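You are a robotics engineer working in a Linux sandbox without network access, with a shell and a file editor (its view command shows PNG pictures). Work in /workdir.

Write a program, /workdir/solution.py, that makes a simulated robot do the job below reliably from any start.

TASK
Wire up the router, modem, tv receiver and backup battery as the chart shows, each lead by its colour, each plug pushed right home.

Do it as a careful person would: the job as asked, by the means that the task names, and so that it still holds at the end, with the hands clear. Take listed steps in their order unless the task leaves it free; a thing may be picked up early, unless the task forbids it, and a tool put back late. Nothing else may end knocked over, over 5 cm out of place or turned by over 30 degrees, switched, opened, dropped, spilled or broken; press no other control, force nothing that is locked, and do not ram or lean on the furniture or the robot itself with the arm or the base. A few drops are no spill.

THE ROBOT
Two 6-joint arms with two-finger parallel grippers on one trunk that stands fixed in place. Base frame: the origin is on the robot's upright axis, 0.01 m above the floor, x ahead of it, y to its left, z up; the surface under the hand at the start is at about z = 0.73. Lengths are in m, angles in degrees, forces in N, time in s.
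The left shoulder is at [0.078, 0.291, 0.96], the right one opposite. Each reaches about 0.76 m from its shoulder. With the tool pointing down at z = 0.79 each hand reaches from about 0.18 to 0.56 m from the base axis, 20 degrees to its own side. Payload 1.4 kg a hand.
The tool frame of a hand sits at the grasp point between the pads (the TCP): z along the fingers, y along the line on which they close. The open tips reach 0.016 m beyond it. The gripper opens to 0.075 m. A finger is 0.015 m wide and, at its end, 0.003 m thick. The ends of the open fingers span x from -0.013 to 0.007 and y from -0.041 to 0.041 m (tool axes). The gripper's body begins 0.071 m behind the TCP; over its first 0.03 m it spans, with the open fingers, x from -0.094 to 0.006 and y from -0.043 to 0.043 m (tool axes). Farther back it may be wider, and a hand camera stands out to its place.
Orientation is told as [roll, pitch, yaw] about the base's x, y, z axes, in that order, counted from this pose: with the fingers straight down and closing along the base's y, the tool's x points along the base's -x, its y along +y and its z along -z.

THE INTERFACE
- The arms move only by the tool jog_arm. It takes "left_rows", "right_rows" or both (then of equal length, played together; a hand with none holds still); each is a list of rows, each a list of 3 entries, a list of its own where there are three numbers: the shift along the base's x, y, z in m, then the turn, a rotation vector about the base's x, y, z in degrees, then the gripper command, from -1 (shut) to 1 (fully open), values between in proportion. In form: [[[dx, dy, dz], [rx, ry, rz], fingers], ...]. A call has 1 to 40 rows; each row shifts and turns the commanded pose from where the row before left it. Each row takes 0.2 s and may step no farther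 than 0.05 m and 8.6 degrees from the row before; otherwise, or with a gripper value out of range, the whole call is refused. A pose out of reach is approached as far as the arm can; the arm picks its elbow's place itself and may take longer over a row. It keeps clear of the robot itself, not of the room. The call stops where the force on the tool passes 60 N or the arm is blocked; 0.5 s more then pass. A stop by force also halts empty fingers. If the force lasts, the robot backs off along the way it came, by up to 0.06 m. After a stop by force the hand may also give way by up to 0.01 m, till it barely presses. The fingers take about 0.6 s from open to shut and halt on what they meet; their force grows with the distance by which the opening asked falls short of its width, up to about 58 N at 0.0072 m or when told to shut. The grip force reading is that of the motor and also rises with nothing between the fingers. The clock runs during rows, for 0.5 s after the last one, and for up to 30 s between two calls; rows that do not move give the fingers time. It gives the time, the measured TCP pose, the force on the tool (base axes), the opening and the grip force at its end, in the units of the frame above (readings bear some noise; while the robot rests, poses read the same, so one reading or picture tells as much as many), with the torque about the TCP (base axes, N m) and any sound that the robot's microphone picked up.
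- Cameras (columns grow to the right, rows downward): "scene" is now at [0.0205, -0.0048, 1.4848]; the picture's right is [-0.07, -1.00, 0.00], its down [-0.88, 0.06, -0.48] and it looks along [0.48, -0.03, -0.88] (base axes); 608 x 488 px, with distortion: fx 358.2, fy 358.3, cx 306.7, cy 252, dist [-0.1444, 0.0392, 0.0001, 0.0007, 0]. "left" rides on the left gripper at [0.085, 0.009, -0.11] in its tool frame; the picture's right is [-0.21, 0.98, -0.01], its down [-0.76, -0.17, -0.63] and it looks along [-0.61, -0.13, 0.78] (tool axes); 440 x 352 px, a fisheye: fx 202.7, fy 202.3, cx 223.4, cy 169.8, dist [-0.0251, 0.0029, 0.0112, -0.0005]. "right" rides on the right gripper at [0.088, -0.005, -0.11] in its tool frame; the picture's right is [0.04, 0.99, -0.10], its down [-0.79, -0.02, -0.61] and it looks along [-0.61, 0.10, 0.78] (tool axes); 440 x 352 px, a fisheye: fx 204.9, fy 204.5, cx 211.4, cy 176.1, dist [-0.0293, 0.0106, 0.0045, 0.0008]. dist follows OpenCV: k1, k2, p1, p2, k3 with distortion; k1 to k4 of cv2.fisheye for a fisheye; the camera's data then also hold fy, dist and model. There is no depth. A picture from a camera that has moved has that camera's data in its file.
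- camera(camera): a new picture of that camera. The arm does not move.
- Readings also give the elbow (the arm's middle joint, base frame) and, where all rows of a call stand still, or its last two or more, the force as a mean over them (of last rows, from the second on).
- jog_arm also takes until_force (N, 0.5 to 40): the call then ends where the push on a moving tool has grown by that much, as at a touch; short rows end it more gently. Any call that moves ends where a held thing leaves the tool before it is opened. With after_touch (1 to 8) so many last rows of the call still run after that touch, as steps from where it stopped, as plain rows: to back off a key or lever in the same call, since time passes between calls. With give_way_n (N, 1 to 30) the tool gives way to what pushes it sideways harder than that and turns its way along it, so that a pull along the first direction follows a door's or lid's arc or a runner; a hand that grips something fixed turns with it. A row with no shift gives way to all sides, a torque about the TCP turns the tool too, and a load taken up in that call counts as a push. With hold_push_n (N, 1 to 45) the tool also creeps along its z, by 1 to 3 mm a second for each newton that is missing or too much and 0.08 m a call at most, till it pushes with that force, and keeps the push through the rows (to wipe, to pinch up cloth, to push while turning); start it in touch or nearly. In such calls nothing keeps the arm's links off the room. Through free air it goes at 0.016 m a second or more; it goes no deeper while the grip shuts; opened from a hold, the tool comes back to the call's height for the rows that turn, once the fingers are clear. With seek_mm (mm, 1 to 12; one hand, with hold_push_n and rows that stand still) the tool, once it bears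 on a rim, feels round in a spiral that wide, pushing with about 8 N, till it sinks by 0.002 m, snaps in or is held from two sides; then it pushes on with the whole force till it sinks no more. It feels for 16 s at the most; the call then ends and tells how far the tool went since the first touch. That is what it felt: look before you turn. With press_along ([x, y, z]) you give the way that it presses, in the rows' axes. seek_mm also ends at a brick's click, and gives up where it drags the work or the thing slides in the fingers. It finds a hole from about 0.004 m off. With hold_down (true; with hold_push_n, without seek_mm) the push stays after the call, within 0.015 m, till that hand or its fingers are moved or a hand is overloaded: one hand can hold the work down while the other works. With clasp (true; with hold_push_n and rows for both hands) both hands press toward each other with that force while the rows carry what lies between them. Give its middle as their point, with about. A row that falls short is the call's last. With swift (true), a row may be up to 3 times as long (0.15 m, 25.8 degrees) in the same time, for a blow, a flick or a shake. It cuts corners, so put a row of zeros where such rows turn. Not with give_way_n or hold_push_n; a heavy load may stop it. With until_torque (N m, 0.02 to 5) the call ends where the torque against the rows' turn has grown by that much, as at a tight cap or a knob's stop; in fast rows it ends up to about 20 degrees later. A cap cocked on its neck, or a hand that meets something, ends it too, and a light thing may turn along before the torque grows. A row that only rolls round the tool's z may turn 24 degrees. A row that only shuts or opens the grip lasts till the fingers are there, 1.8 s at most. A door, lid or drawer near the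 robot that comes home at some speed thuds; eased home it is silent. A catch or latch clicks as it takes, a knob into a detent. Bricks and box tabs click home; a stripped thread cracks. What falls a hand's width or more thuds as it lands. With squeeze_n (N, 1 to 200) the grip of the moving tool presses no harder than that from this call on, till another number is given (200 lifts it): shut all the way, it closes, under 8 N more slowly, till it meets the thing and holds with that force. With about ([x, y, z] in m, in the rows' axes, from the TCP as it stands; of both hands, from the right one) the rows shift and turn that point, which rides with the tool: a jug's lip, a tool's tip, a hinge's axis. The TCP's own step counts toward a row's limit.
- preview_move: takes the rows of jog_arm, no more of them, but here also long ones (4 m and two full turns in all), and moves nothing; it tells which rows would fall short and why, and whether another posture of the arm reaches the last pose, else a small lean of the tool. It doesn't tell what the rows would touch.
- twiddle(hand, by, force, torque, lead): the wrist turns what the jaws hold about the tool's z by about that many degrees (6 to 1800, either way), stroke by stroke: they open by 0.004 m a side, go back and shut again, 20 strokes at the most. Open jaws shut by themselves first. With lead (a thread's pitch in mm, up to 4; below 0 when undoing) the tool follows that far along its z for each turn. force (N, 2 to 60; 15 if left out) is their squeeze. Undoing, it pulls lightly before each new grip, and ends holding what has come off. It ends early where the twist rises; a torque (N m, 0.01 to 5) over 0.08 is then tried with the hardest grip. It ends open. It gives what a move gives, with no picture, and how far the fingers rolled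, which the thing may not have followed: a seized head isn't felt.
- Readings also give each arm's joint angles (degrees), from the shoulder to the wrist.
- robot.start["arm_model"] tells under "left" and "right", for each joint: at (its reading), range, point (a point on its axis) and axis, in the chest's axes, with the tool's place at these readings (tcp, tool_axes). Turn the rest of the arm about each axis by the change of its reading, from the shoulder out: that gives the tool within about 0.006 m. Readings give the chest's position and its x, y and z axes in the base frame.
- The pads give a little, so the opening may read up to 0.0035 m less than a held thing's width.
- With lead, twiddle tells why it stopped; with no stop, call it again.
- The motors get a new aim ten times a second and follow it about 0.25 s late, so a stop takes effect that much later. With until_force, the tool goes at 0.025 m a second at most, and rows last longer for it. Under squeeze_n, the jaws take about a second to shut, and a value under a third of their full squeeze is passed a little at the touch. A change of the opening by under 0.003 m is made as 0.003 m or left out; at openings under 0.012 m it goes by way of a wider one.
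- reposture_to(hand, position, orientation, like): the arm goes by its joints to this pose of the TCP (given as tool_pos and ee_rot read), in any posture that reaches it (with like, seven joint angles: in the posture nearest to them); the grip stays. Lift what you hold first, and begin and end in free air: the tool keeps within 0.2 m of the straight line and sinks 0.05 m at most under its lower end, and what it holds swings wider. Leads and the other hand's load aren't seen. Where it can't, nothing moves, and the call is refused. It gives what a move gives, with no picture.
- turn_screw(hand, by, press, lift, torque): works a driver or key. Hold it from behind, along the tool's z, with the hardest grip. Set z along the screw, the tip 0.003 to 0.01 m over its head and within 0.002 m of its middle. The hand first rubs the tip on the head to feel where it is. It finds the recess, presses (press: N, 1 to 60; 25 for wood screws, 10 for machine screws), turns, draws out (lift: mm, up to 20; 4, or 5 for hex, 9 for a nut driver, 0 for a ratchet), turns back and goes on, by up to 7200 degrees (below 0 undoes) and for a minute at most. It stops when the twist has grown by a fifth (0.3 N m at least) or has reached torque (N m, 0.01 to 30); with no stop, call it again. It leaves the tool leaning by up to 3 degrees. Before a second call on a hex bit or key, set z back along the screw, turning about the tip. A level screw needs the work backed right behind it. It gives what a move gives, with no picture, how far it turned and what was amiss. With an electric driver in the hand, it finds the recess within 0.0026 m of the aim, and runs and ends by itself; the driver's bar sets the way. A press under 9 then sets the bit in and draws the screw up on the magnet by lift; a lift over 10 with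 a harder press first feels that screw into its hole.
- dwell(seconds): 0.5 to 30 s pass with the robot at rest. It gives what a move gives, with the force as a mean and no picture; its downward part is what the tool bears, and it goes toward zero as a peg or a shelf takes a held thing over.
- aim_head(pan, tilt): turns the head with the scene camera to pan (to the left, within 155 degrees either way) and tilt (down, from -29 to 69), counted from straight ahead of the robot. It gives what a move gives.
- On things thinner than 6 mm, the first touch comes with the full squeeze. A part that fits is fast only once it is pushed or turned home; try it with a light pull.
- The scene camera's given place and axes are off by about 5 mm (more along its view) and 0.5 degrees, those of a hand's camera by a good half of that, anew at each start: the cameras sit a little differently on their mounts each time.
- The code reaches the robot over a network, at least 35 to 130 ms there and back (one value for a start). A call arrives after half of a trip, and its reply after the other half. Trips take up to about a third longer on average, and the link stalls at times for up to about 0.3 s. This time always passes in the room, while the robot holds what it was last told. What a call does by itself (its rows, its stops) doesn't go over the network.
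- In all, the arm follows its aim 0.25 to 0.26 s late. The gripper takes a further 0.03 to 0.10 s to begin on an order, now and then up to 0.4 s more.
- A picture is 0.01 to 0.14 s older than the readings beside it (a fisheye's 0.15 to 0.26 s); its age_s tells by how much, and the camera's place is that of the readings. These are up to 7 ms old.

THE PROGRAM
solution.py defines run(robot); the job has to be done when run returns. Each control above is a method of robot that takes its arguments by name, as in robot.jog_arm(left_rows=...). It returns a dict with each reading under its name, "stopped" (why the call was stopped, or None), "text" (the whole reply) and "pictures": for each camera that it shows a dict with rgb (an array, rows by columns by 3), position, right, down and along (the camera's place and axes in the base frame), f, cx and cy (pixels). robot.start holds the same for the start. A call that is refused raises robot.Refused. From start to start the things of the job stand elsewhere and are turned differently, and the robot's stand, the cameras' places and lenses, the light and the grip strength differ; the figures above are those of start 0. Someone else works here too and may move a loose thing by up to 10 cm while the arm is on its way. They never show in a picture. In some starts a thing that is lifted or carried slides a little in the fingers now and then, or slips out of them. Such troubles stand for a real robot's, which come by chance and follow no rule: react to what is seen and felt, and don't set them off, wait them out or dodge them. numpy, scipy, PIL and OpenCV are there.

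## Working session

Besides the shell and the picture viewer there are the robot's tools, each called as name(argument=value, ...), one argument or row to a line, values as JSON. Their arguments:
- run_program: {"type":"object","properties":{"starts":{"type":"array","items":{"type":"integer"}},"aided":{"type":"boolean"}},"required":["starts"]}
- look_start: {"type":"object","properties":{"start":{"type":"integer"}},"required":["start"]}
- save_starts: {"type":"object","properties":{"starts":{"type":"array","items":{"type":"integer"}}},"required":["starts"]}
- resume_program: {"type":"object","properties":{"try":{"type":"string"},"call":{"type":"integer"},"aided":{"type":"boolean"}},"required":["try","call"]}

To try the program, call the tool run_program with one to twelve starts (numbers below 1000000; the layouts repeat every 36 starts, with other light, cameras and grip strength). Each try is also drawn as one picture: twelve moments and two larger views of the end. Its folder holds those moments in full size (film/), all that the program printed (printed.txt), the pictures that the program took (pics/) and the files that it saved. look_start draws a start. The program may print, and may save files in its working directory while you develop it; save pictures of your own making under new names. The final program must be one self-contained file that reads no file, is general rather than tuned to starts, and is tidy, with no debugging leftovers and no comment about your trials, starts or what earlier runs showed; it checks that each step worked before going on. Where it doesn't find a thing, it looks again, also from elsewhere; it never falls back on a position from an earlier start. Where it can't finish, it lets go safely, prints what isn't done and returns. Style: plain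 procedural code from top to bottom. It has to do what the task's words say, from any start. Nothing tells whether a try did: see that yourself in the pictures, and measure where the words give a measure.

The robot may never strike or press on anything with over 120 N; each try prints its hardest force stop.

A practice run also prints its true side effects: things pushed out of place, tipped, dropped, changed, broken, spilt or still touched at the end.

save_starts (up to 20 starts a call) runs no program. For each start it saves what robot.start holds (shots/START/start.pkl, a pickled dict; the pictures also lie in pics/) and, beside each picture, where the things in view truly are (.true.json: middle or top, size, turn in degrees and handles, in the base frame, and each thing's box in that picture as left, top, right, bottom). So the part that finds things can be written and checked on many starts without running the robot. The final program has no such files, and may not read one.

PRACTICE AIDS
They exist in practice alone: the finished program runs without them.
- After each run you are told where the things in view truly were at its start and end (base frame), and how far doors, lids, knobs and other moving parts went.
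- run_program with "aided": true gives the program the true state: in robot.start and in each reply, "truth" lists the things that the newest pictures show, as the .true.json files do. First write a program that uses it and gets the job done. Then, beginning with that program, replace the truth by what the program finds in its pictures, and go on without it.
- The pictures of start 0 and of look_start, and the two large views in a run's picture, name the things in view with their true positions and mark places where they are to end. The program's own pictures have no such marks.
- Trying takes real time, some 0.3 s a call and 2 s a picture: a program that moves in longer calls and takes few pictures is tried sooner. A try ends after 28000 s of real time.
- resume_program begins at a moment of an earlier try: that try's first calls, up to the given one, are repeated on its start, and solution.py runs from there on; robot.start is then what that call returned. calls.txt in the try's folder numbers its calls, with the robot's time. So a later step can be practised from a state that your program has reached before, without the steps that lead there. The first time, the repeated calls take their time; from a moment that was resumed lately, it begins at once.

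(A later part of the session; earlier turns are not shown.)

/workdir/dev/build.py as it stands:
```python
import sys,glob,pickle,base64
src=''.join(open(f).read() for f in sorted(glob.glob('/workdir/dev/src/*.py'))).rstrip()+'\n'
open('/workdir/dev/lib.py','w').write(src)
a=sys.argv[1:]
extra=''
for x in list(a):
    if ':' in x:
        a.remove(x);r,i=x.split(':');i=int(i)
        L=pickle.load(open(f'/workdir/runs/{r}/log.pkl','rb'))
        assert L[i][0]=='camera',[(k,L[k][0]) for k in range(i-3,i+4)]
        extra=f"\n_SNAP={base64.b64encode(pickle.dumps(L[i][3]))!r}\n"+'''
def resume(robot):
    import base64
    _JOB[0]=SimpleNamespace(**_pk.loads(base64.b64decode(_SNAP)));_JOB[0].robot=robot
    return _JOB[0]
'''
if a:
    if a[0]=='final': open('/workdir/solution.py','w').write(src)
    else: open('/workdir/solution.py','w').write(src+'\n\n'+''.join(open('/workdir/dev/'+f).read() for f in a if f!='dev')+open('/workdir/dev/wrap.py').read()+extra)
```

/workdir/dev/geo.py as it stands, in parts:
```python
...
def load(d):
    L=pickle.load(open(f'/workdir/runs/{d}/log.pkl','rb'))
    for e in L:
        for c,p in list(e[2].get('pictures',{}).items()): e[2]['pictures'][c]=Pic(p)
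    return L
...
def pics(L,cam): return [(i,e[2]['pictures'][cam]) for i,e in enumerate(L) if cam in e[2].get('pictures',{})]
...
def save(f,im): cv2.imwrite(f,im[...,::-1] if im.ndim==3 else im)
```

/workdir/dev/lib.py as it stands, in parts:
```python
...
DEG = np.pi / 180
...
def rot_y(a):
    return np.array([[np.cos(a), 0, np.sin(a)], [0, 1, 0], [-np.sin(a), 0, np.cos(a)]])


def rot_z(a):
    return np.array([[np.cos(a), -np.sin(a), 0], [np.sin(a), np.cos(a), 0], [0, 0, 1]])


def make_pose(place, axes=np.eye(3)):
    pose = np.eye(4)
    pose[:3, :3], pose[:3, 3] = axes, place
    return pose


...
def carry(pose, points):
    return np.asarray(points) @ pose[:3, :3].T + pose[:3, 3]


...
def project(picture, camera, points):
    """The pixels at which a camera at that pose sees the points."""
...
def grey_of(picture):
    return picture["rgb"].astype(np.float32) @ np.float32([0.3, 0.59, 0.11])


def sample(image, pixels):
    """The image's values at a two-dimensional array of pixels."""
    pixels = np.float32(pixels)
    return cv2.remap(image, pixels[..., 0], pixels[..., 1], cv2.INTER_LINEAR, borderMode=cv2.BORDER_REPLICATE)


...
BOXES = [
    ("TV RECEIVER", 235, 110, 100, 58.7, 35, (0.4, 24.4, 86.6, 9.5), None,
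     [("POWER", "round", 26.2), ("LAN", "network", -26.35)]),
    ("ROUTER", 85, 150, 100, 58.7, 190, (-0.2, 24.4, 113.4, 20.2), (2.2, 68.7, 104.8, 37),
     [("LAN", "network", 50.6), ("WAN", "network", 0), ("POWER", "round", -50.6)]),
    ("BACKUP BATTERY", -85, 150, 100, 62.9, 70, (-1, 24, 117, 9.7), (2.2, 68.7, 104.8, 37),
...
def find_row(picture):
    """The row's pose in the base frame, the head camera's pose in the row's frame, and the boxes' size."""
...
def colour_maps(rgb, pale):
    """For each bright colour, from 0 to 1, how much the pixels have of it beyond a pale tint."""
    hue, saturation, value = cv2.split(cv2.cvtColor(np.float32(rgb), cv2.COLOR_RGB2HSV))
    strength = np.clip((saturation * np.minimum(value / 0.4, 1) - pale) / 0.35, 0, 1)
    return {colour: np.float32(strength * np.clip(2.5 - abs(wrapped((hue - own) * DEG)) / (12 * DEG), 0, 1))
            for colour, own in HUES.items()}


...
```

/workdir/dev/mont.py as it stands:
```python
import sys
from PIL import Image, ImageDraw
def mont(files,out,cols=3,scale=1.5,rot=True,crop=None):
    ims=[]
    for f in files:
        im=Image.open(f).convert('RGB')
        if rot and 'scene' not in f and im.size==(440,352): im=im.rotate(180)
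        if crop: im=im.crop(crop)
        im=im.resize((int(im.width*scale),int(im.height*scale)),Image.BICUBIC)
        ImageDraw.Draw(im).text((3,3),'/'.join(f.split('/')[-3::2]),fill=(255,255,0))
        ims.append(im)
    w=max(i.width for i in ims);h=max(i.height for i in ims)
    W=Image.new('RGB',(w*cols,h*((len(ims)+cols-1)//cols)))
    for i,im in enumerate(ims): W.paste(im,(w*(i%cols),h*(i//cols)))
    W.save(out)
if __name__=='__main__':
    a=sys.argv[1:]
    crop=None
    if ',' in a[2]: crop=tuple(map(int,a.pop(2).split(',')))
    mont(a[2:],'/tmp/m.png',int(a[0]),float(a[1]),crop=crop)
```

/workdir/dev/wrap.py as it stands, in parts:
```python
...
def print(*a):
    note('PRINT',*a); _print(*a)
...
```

View /tmp/m.png

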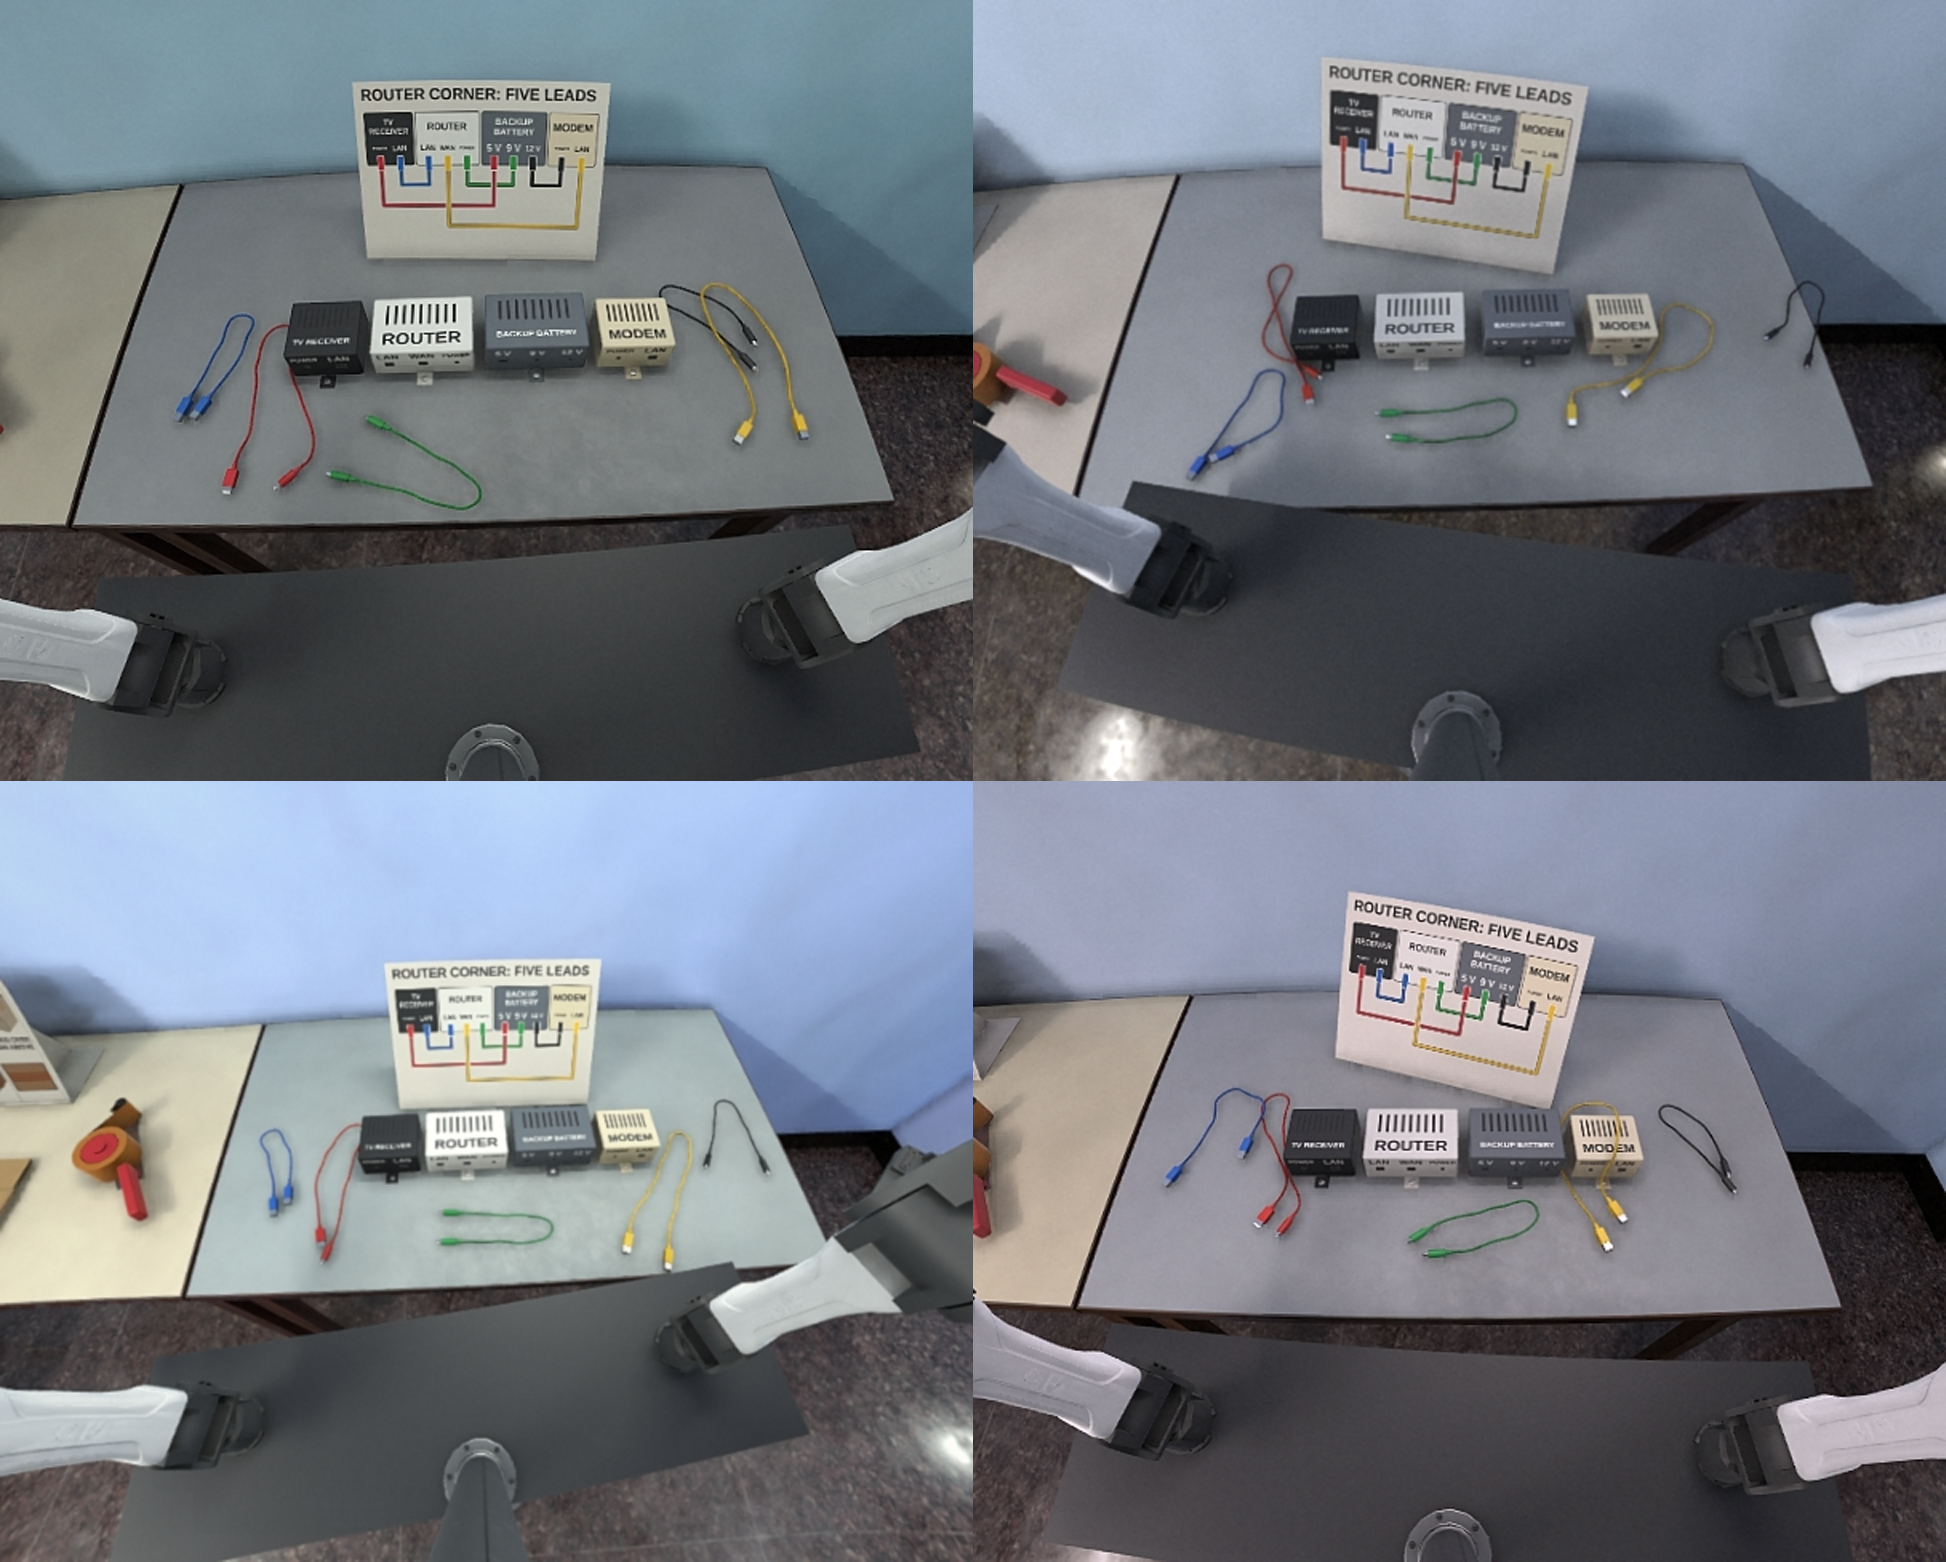

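```bash
cd /workdir/dev; cat > d6.py <<'E'
from lib import *
from geo import *
C={0:[(353,82),(611,84),(596,261),(367,258)],1:[(1323-973,57),(1587-973,86),(1554-973,274),(1322-973,238)],
   2:[(386,963-781),(601,959-781),(588,1104-781),(399,1107-781)],3:[(1349-973,892-781),(1595-973,937-781),(1550-973,1108-781),(1336-973,1057-781)]}
ims=[]
for s,c in C.items():
    L=load(f'004_start{s}');pic=pics(L,'scene')[1][1]
    row,head,size=find_row(pic)
    c=(np.array(c)+.5)/1.6-.5
    def pose(x): return make_pose([x[0],x[1],0],rot_z(x[2])@rot_y(x[3]))
    def f(x): return (project(pic,head,carry(pose(x),[[0,x[4]/2,x[5]],[0,-x[4]/2,x[5]],[0,-x[4]/2,0],[0,x[4]/2,0]]))-c).ravel()
    r=least_squares(f,[.2,0,0,.2,.4,.26]);print(s,size,r.x[:2],r.x[2:4]/DEG,r.x[4:],r.x[4:]/size,abs(r.fun).max())
    t=[t for t in json.load(open(f'/workdir/shots/{s}/pics/000_scene.true.json'))['things'] if 'chart' in t['name']] if 0 else 0
    w,h=r.x[4:]
    g=np.stack(np.meshgrid([0],np.linspace(.55*w,-.55*w,880),np.linspace(1.05*h,-.05*h,550),indexing='ij'),-1)[0].transpose(1,0,2)
    ims.append(sample(pic['rgb'],project(pic,head,carry(pose(r.x),g))))
save('/tmp/m.png',np.vstack([np.hstack(ims[:2]),np.hstack(ims[2:])]))
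E
python3 d6.py; ls ../shots/0 ../shots/0/pics; python3 - <<'E'
import json,glob
for s in range(0,36,3):
    d=json.load(open(glob.glob(f'/workdir/shots/{s}/pics/*scene.true.json')[0]))
    d=d if isinstance(d,list) else d['things']
    print(s,[{k:v for k,v in t.items() if k!='box'} for t in d if 'chart' in t['name']])
E
```

```text
0 0.9980412420491652 [ 0.2321 -0.0059] [-3.2921 30.6239] [0.4023 0.2858] [0.4031 0.2863] 0.1557839281696829
1 0.9199288300771703 [0.2244 0.0637] [-13.1698  32.1409] [0.4328 0.3076] [0.4705 0.3344] 0.5687528705574323
2 1.0233989417166343 [0.1633 0.0207] [-1.6658 33.0637] [0.4184 0.2952] [0.4088 0.2885] 0.33524414176949335
3 0.9962383125171242 [0.2146 0.0422] [-17.6562  29.8524] [0.4296 0.3038] [0.4312 0.305 ] 0.40506036949335567
../shots/0:
pics
start.pkl

../shots/0/pics:
000_left.json
000_left.png
000_left.true.json
000_right.json
000_right.png
000_right.true.json
000_scene.json
000_scene.png
000_scene.true.json
0 []
3 []
6 []
9 []
12 []
15 []
18 []
21 []
24 []
27 []
30 []
33 []
```

View /tmp/m.png

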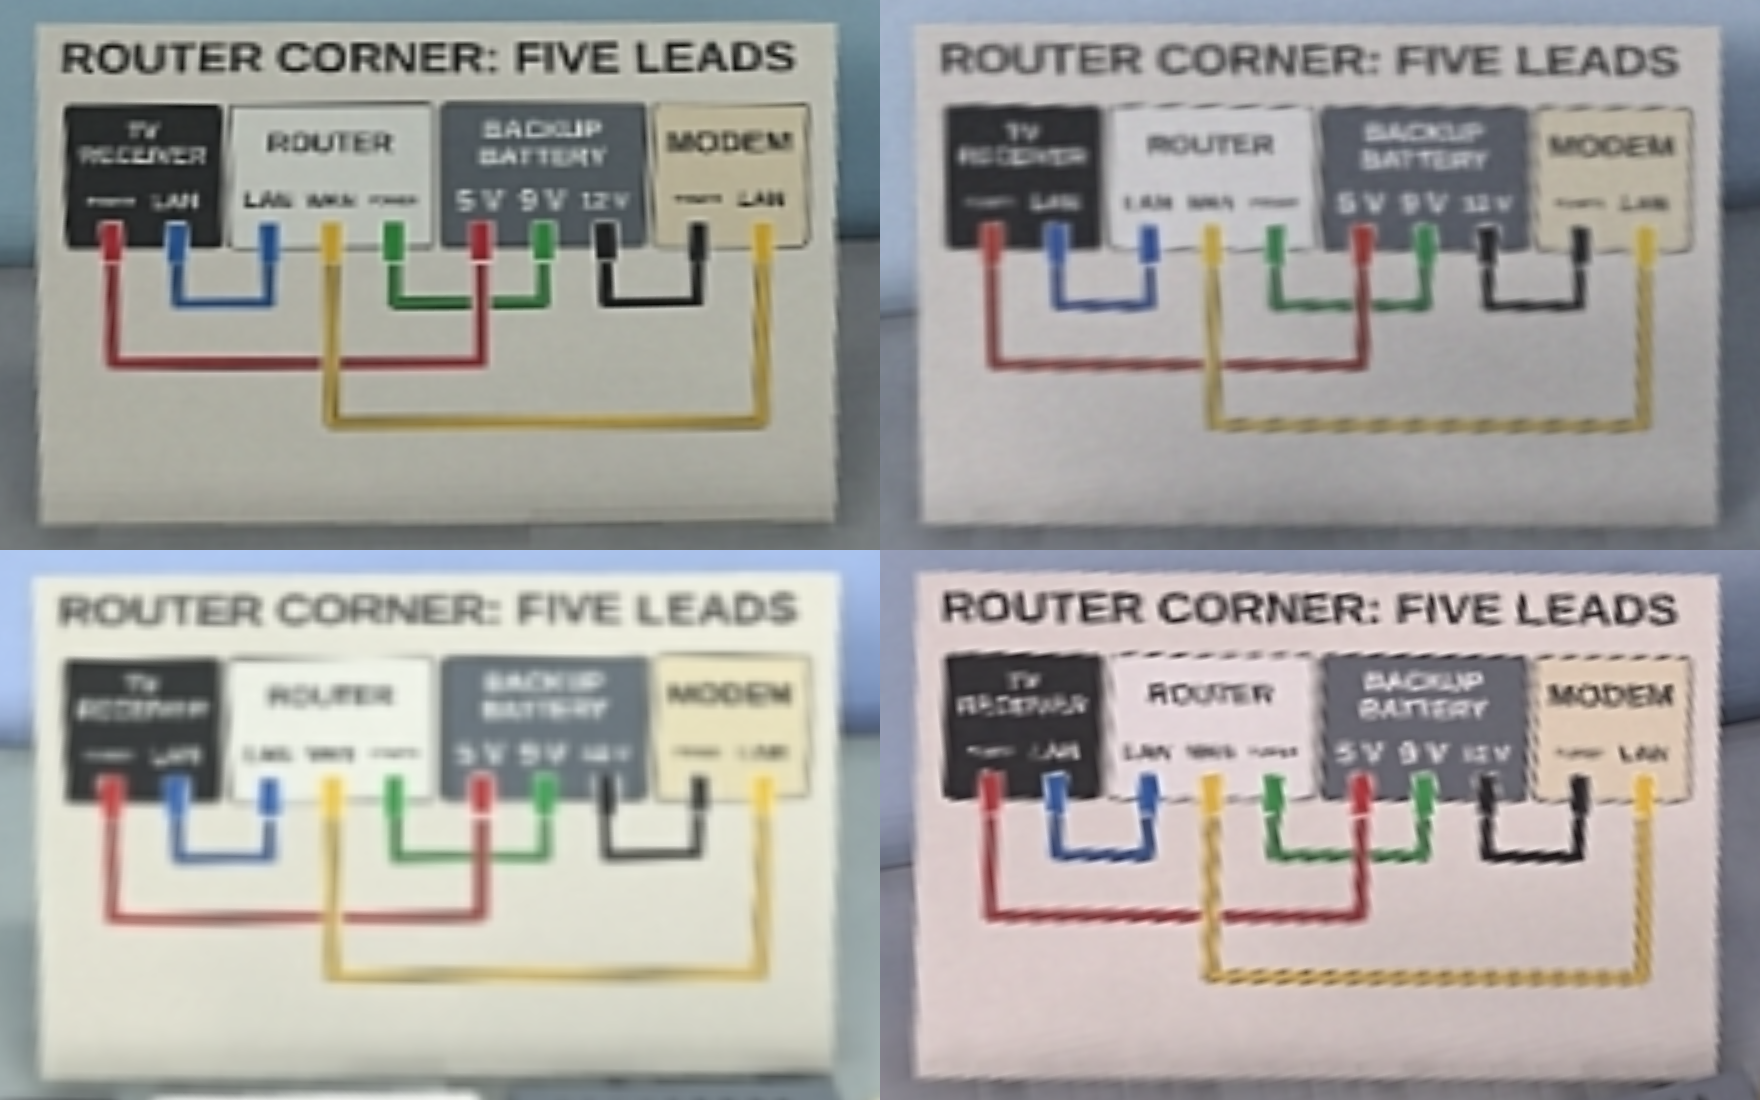

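```bash
cd /workdir/dev; cat x5.py xc.py; for r in 013 015; do echo == $r; cut -c1-170 ../runs/${r}_start0/out.txt | head -60; done; python3 - <<'E'
from geo import *
L=load('013_start0')
for e in L[:8]: print(e[0],[k for k in e[2] if 'left' not in k and 'right' not in k])
print(L[2][2]['text'][:1500])
E
```

```text
def run(robot):
    job=resume(robot);h,i,kind=CASE;S=socket(job,i)
    job.bias, job.friction = dict.fromkeys(SIDE, np.zeros(6)), dict.fromkeys(SIDE, 0.8 * FRICTION)
    relax(job,h)
    T=place_hand(job,h,look(job,h));show(job,h,'home')
    plug=SimpleNamespace(kind=kind,held=inverse(T)@make_pose(S-[.0145,0,0]))
    note('held',step_between(np.eye(4),inverse(tips_in_tool(TILT))@plug.held)/U6)
    N=nose_of(job,plug);T0=tool_now(job,h)
    def out():
        T0=tool_now(job,h)
        for F in range(2,22,2):
            if (tool_now(job,h)@N)[0,3]<-.002: break
            press(job,h,shifted(T0,(tool_now(job,h)-T0)[:3,3]*[1,0,0]),[-F,0,0],N[:3,3])
        return F
    note('pulled',out(),job.state.get('heard'))
    def nose():
        T=place_hand(job,h,look(job,h));return T,((T@N)[:3,3]-S)/MM
    rng=np.random.default_rng(1)
    for dy,dz in ((0,0),(0,0),(0,0),(0,2),(0,-2),(2,0),(-2,0),(0,3),(0,-3),(3,0),(-3,0),(2,2),(-2,-2),(0,4),(0,-4),(0,0)):
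        G=make_pose(S+np.array([-7,dy,dz])*MM)@inverse(N)
        settle(job,h,G,1.5*MM)
        T,n0=nose();C=tool_now(job,h)@inverse(T)
        G=C@shifted(G,[.008,0,0]);q=joints_to_read(job,h,G)
        ease(job,h,G,lead_for(job,h,q,[1,0,0],N[:3,3]),.003)
        T,n1=nose()
        ease(job,h,tool_now(job,h),lead_for(job,h,q,[4,0,0],N[:3,3]))
        T,n2=nose()
        q=joints_now(job,h)+job.bias[h]
        aim_at(job,h,*[q+lead_for(job,h,q,[3,a*.7*np.cos(k*1.05),a*np.sin(k*1.05)],N[:3,3]) for k,a in enumerate(np.r_[np.linspace(2,5,18),np.linspace(5,0,6)])],stride=.05)
        T,n3=nose()
        note((dy,dz),n0.round(1),n1.round(1),n2.round(1),n3.round(1),job.state.get('heard',''))
        relax(job,h);out()
    note(job.bias[h]/FRICTION,job.friction[h]/FRICTION)
CASE=('left',4,'round')
== 013
[1 154.1] open tips [ -33.9 -262.6   30. ] plug ([0.452, -0.283, 0.758], -89.0, 91, [0.752, 0.765]) F [-0.1  0.  -0.1] w 0.0223   
[3 154.9]   nose [ 1.51  0.3   4.01 -0.04  4.76 -0.15]
[4 156.1]    settle [-0.99 -0.42 -6.92 -0.19 -4.75  0.17] [-6.39 -0.32 -1.72] [ 0.25 -0.89  0.92  0.76 -0.4   0.37]
[5 157.4]    settle [-6.39 -0.32 -1.72  0.11  1.35  0.06] [-3.59  0.78 -0.52] [-0.23 -1.09  0.83  1.85  0.74  0.28]
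[6 158.8]    settle [-3.59  0.78 -0.52 -0.01  0.96  0.2 ] [-5.99 -1.62 -3.02] [ 0.13 -1.13 -0.15  1.83  0.55  0.26]
[7 160.2]    settle [-5.99 -1.62 -3.02 -0.17  1.08 -0.31] [-0.39  1.68 -0.82] [-0.13 -0.94  0.6   1.55  0.02 -0.07]
[8 161.5] shut tips [ -33.2 -263.4   23.6] plug ([0.452, -0.283, 0.758], -90.0, 91, [0.752, 0.765]) F [-3.3 -0.4  5.1] w 0.0137   
[10 162.3]   nose [ 1.72 -1.45  0.08  0.03 -0.34 -0.37]
[11 164.4] push 3 tips [ -32.  -262.5   24. ] plug ([0.452, -0.283, 0.758], -91.0, 91, [0.752, 0.765]) F [ 2.6 -0.1  0.2] w 0.0134   
[12 165.8] push 5 tips [ -30.4 -262.4   23.8] plug ([0.453, -0.282, 0.758], -91.0, 91, [0.752, 0.765]) F [ 3.9 -0.2  1. ] w 0.0134   
[13 167.2] push 7 tips [ -27.3 -262.9   24.1] plug ([0.456, -0.282, 0.758], -91.0, 91, [0.751, 0.765]) F [ 4.9 -0.2  1.8] w 0.0134   
[14 168.7] push 9 tips [ -24.7 -262.8   24.6] plug ([0.458, -0.282, 0.758], -92.0, 91, [0.751, 0.765]) F [ 7.4 -0.2  1. ] w 0.0134  snap 
[16 169.5]   nose [ 6.89 -0.81  0.46  0.07 -0.9  -0.52]
[20 172.8]   nose [ 7.32 -0.53  0.33  0.13 -1.04 -0.38]
[21 174.1] open tips [ -26.  -262.2   23.4] plug ([0.458, -0.282, 0.758], -92.0, 91, [0.751, 0.765]) F [-0.7 -0.   0.8] w 0.0283   
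[24 176.1] away tips [ -35.7 -261.8   88.9] plug ([0.458, -0.282, 0.758], -92.0, 91, [0.751, 0.765]) F [-4.  -0.1  5. ] w 0.0283   
== 015
[4 103.8] home tips [-22.2  33.8  25.5] plug None F [ 0.1  0.1 -0.2] w 0.0111   
[4 103.8] held [ 6.89 -0.32  3.05 -0.43 -3.86  0.32]
[9 110.2] pulled 12 pop
[22 127.9] (0, 0) [-8.5  1.3 -4.2] [-1.4 -0.7  3.5] [-1.2 -0.8  2.4] [0.4 0.4 0.7] 
[38 146.9] (0, 0) [-6.4  3.  -2.7] [-1.5 -2.9  5.8] [-1.5 -2.9  5.8] [-1.4  0.9  6.9] 
[53 163.9] (0, 0) [-6.   0.8 -1.5] [-1.5 -1.4  5.1] [-1.4 -1.4  5. ] [-1.4 -0.3  7.1] 
[67 180.2] (0, 2) [-4.   3.1  2.4] [-1.5  0.9  6.7] [-1.4  0.6  6.7] [-1.5  4.3  9.6] 
[82 198.0] (0, -2) [-4.4  1.4  3.1] [-0.3 -1.5  0.3] [1.5 0.  0.2] [3.2 0.1 0. ] 
[98 218.0] (2, 0) [-6.2  3.1 -0.2] [-1.4 -0.7  4.2] [-1.4 -0.7  5.1] [-1.4  0.2  5. ] 
[112 234.3] (-2, 0) [-5.5  0.5 -0.9] [-1.4 -3.6  2.4] [-1.4 -3.6  2.5] [0.3 0.2 0.9] 
[127 252.5] (0, 3) [-7.5  1.1  2.4] [-1.4 -1.   5.6] [-1.3 -0.8  5.5] [-1.5  1.   6.2] 
[142 270.0] (0, -3) [-6.6  1.9 -1.5] [-0.5 -1.9 -0.1] [ 1.6 -0.   0.2] [ 2.9 -0.   0.1] 
[159 291.2] (3, 0) [-8.   3.7 -0.7] [-0.2  0.7  1.5] [0.1 0.5 1.2] [1.1 0.2 0.5] 
[174 309.7] (-3, 0) [-4.9 -0.8 -1.5] [-1.4 -5.   2.8] [-1.3 -5.1  2.5] [0.3 0.4 1.1] 
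[188 326.4] (2, 2) [-4.8  3.8  2.3] [-1.3  0.   4.6] [-1.4 -0.1  5.1] [-1.3  1.1  5.7] 
[203 344.2] (-2, -2) [-3.5 -0.1  0.6] [-1.2 -1.7 -2.4] [-0.9 -1.3 -2.4] [ 2.6 -0.   0.2] 
[220 365.1] (0, 4) [-6.9 -0.4  3.1] [-1.  -0.6  2.5] [-1.  -0.7  2.4] [0.2 0.5 1.3] 
[236 384.1] (0, -4) [-4.5  0.6 -5. ] [-0.2  0.7 -1.5] [2.  0.  0.3] [2.5 0.  0.5] 
[253 404.9] (0, 0) [-5.9  0.4 -0.7] [ 0.3 -0.4  1.2] [ 1.1 -0.2  0.7] [2.1 0.  0.5] 
[257 409.9] [ 0.37 -0.24 -0.6  -0.17  0.54  0.21] [0.92 1.79 1.06 0.94 0.98 0.89]
start ['stopped', 'text', 'clock', 'chest position', 'chest axes', 'head pan, tilt', 'stops so far', 'taken', 'truth', 'pictures', 'arm_model']
jog_arm ['stopped', 'text', 'clock', 'chest position', 'chest axes', 'head pan, tilt', 'stops so far', 'truth', 'pictures']
jog_arm ['stopped', 'text', 'clock', 'chest position', 'chest axes', 'head pan, tilt', 'stops so far', 'truth', 'pictures']
camera ['stopped', 'text', 'taken', 'truth', 'pictures']
jog_arm ['stopped', 'text', 'clock', 'chest position', 'chest axes', 'head pan, tilt', 'stops so far', 'truth', 'pictures']
jog_arm ['stopped', 'text', 'clock', 'chest position', 'chest axes', 'head pan, tilt', 'stops so far', 'truth', 'pictures']
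jog_arm ['stopped', 'text', 'clock', 'chest position', 'chest axes', 'head pan, tilt', 'stops so far', 'truth', 'pictures']
jog_arm ['stopped', 'text', 'clock', 'chest position', 'chest axes', 'head pan, tilt', 'stops so far', 'truth', 'pictures']
clock: 154.9
left_tool_pos: [0.1038, 0.5523, 0.9937]
left_ee_rot: [0.8, -0.6, 80.0]
left_ft_force: [0.8, 0.5, -0.1]
left_mean force: [0.0, 0.42, -0.43]
left_ft_torque: [0.02, 0.04, 0.03]
left_grip_width: 0.0601
left_finger_force: 0.1
left_joint angles: [-79.7, 5.6, 0.0, 95.5, 78.3, 90.8, 0.3]
left_elbow: [0.0681, 0.345, 1.223]
right_tool_pos: [0.4351, -0.2809, 0.7796]
right_ee_rot: [1.5, -28.9, -6.0]
right_ft_force: [-2.7, 1.5, 1.1]
right_mean force: [-1.85, 0.61, 0.72]
right_ft_torque: [0.01, 0.1, 0.02]
right_grip_width: 0.0223
right_finger_force: 0.1
right_joint angles: [3.3, 24.8, 0.0, 127.4, -1.0, 92.9, 8.1]
right_elbow: [0.19, -0.2919, 1.1999]
right joints allow a turn about the tool's z of: [110.0, -130.0]
chest position: [-0.0001, 0.0001, 0.9598]
chest axes: [[1.0, 0.0, 0.0], [0.0, 1.0, 0.0], [0.0, 0.0, 1.0]]
head pan, tilt: [-4.1, 61.5]
stops so far: 1
```

```bash
cd /workdir/dev; cat > src/45_chart.py <<'E'
# ---------------------------------------------------------------- the chart

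# The chart leans back behind the boxes. In shares of its width from its top left corner:
# where each box is drawn, and where the leads leave the ten drawn sockets.
CHART_WIDTH, CHART_LEAN, CHART_HEIGHT = 0.42, 31 * DEG, 0.71
DRAWN_BOXES = [(0.033, 0.228), (0.238, 0.491), (0.5, 0.758), (0.768, 0.96)]
DRAWN_SOCKETS = [0.089, 0.17, 0.285, 0.364, 0.441, 0.551, 0.629, 0.708, 0.824, 0.903]


def find_chart(picture, camera):
    """A function that gives the place of a point on the chart, from its shares across and down."""
    pattern = np.full((71, 100), 200, np.float32)
    pattern[2:7, 3:94] = 120
    for (left, right), box in zip(DRAWN_BOXES, BOXES):
        pattern[11:32, round(100 * left):round(100 * right)] = box[5] + 20
    grey, cell, options = cv2.GaussianBlur(grey_of(picture), (0, 0), 1), CHART_WIDTH / 100, []
    grid = np.dstack(np.meshgrid(np.arange(0.5, -0.5, -cell), np.arange(0.38, -0.08, -cell)))
    for yaw in np.arange(-36, 37, 3) * DEG:
        axes = rot_z(yaw) @ rot_y(CHART_LEAN)
        for x in np.arange(0.06, 0.4, 0.02):
            plane = [x, 0, 0] + grid @ axes[:, 1:].T
            _, score, _, (i, j) = cv2.minMaxLoc(cv2.matchTemplate(sample(grey, project(picture, camera, plane)), pattern, cv2.TM_CCOEFF_NORMED))
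            options.append((score, plane[j, i], -CHART_WIDTH * axes[:, 1:].T))
    _, corner, sides = max(options, key=lambda option: option[0])
    return lambda shares: corner + (np.asarray(shares) - 0.005) @ sides


def read_chart(picture, camera):
    """The colour of the lead that the chart shows at each socket, and the chart's corners; None if unclear."""
    on_chart = find_chart(picture, camera)

    def colours_at(across, down):
        return sample(np.float32(picture["rgb"]), project(picture, camera, on_chart(np.dstack(np.meshgrid(across, down)))))

    white = np.median(colours_at(np.linspace(0.1, 0.9, 40), np.linspace(0.37, 0.6, 10)), axis=(0, 1))
    colours = []
    for across in DRAWN_SOCKETS:
        stub = colours_at(across + np.linspace(-0.022, 0.022, 15), np.linspace(0.32, 0.365, 8)).mean(0, keepdims=True) / white
        likeness = {colour: found.max() for colour, found in colour_maps(stub, 0.15).items()}
        likeness["black"] = 0.3 * (stub.max(-1).min() < 0.65)
        colours.append(max(likeness, key=likeness.get) if max(likeness.values()) > 0.25 else None)
    if None in colours or any(colours.count(colour) != 2 for colour in colours):
        return None
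    sights = on_chart([[0, 0], [1, 0], [0, CHART_HEIGHT], [1, CHART_HEIGHT]]) - camera[:3, 3]
    return colours, camera[:3, 3] - sights * camera[2, 3] / sights[2:, 2].mean()


E
python3 build.py; cat > d7.py <<'E'
from lib import *
from geo import *
import time
for s in range(48):
    pic=pics(load(f'004_start{s-36}'),'scene')[1][1] if s>=36 else pickle.load(open(f'/workdir/shots/{s}/start.pkl','rb'))['pictures']['scene']
    r=find_row(pic)
    if r is None: print(s,'no row');continue
    t=time.time();c=read_chart(pic,r[1])
    print(s,round(time.time()-t,1),c and (''.join(x[0] if x!='black' else 'k' for x in c[0]),c[1][2:,:2].ravel().round(2)))
E
python3 d7.py; ls ../runs/013_start0/film | head -3; python3 mont.py 2 1.3 ../runs/013_start0/film/$(ls ../runs/013_start0/film | sed -n 3p) ../runs/011_start0/film/$(ls ../runs/011_start0/film | sed -n 5p)
```

```text
0 1.0 None
1 0.8 None
2 no row
3 no row
4 no row
5 0.9 None
6 no row
7 0.9 None
8 no row
9 no row
10 0.8 None
11 0.9 None
12 no row
13 no row
14 0.9 None
15 no row
16 no row
17 no row
18 0.8 None
19 0.8 None
20 no row
21 no row
22 no row
23 0.8 None
24 no row
25 0.9 None
26 no row
27 no row
28 no row
29 no row
30 no row
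31 0.9 ('rbbygrgkky', array([ 0.19,  0.31,  0.15, -0.12]))
32 no row
33 no row
34 0.7 None
35 0.9 None
36 0.8 ('rbbygrgkky', array([ 0.25,  0.19,  0.23, -0.2 ]))
37 0.9 ('rbbygrgkky', array([ 0.27,  0.27,  0.19, -0.15]))
38 0.8 ('rbbygrgkky', array([ 0.17,  0.22,  0.17, -0.18]))
39 0.9 ('rbbygrgkky', array([ 0.29,  0.25,  0.16, -0.16]))
40 0.8 ('rbbygrgkky', array([ 0.18,  0.16,  0.22, -0.24]))
41 0.9 ('rbbygrgkky', array([ 0.2 ,  0.17,  0.16, -0.24]))
42 0.8 ('rbbygrgkky', array([ 0.15,  0.17,  0.21, -0.26]))
43 0.9 ('rbbygrgkky', array([ 0.21,  0.18,  0.19, -0.27]))
44 0.8 ('rbbygrgkky', array([ 0.22,  0.15,  0.18, -0.24]))
45 0.9 ('rbbygrgkky', array([ 0.25,  0.12,  0.15, -0.26]))
46 0.8 ('rbbygrgkky', array([ 0.27,  0.23,  0.29, -0.16]))
47 0.9 ('rbbygrgkky', array([ 0.27,  0.3 ,  0.27, -0.12]))
00_112s.png
01_119s.png
02_126s.png
```

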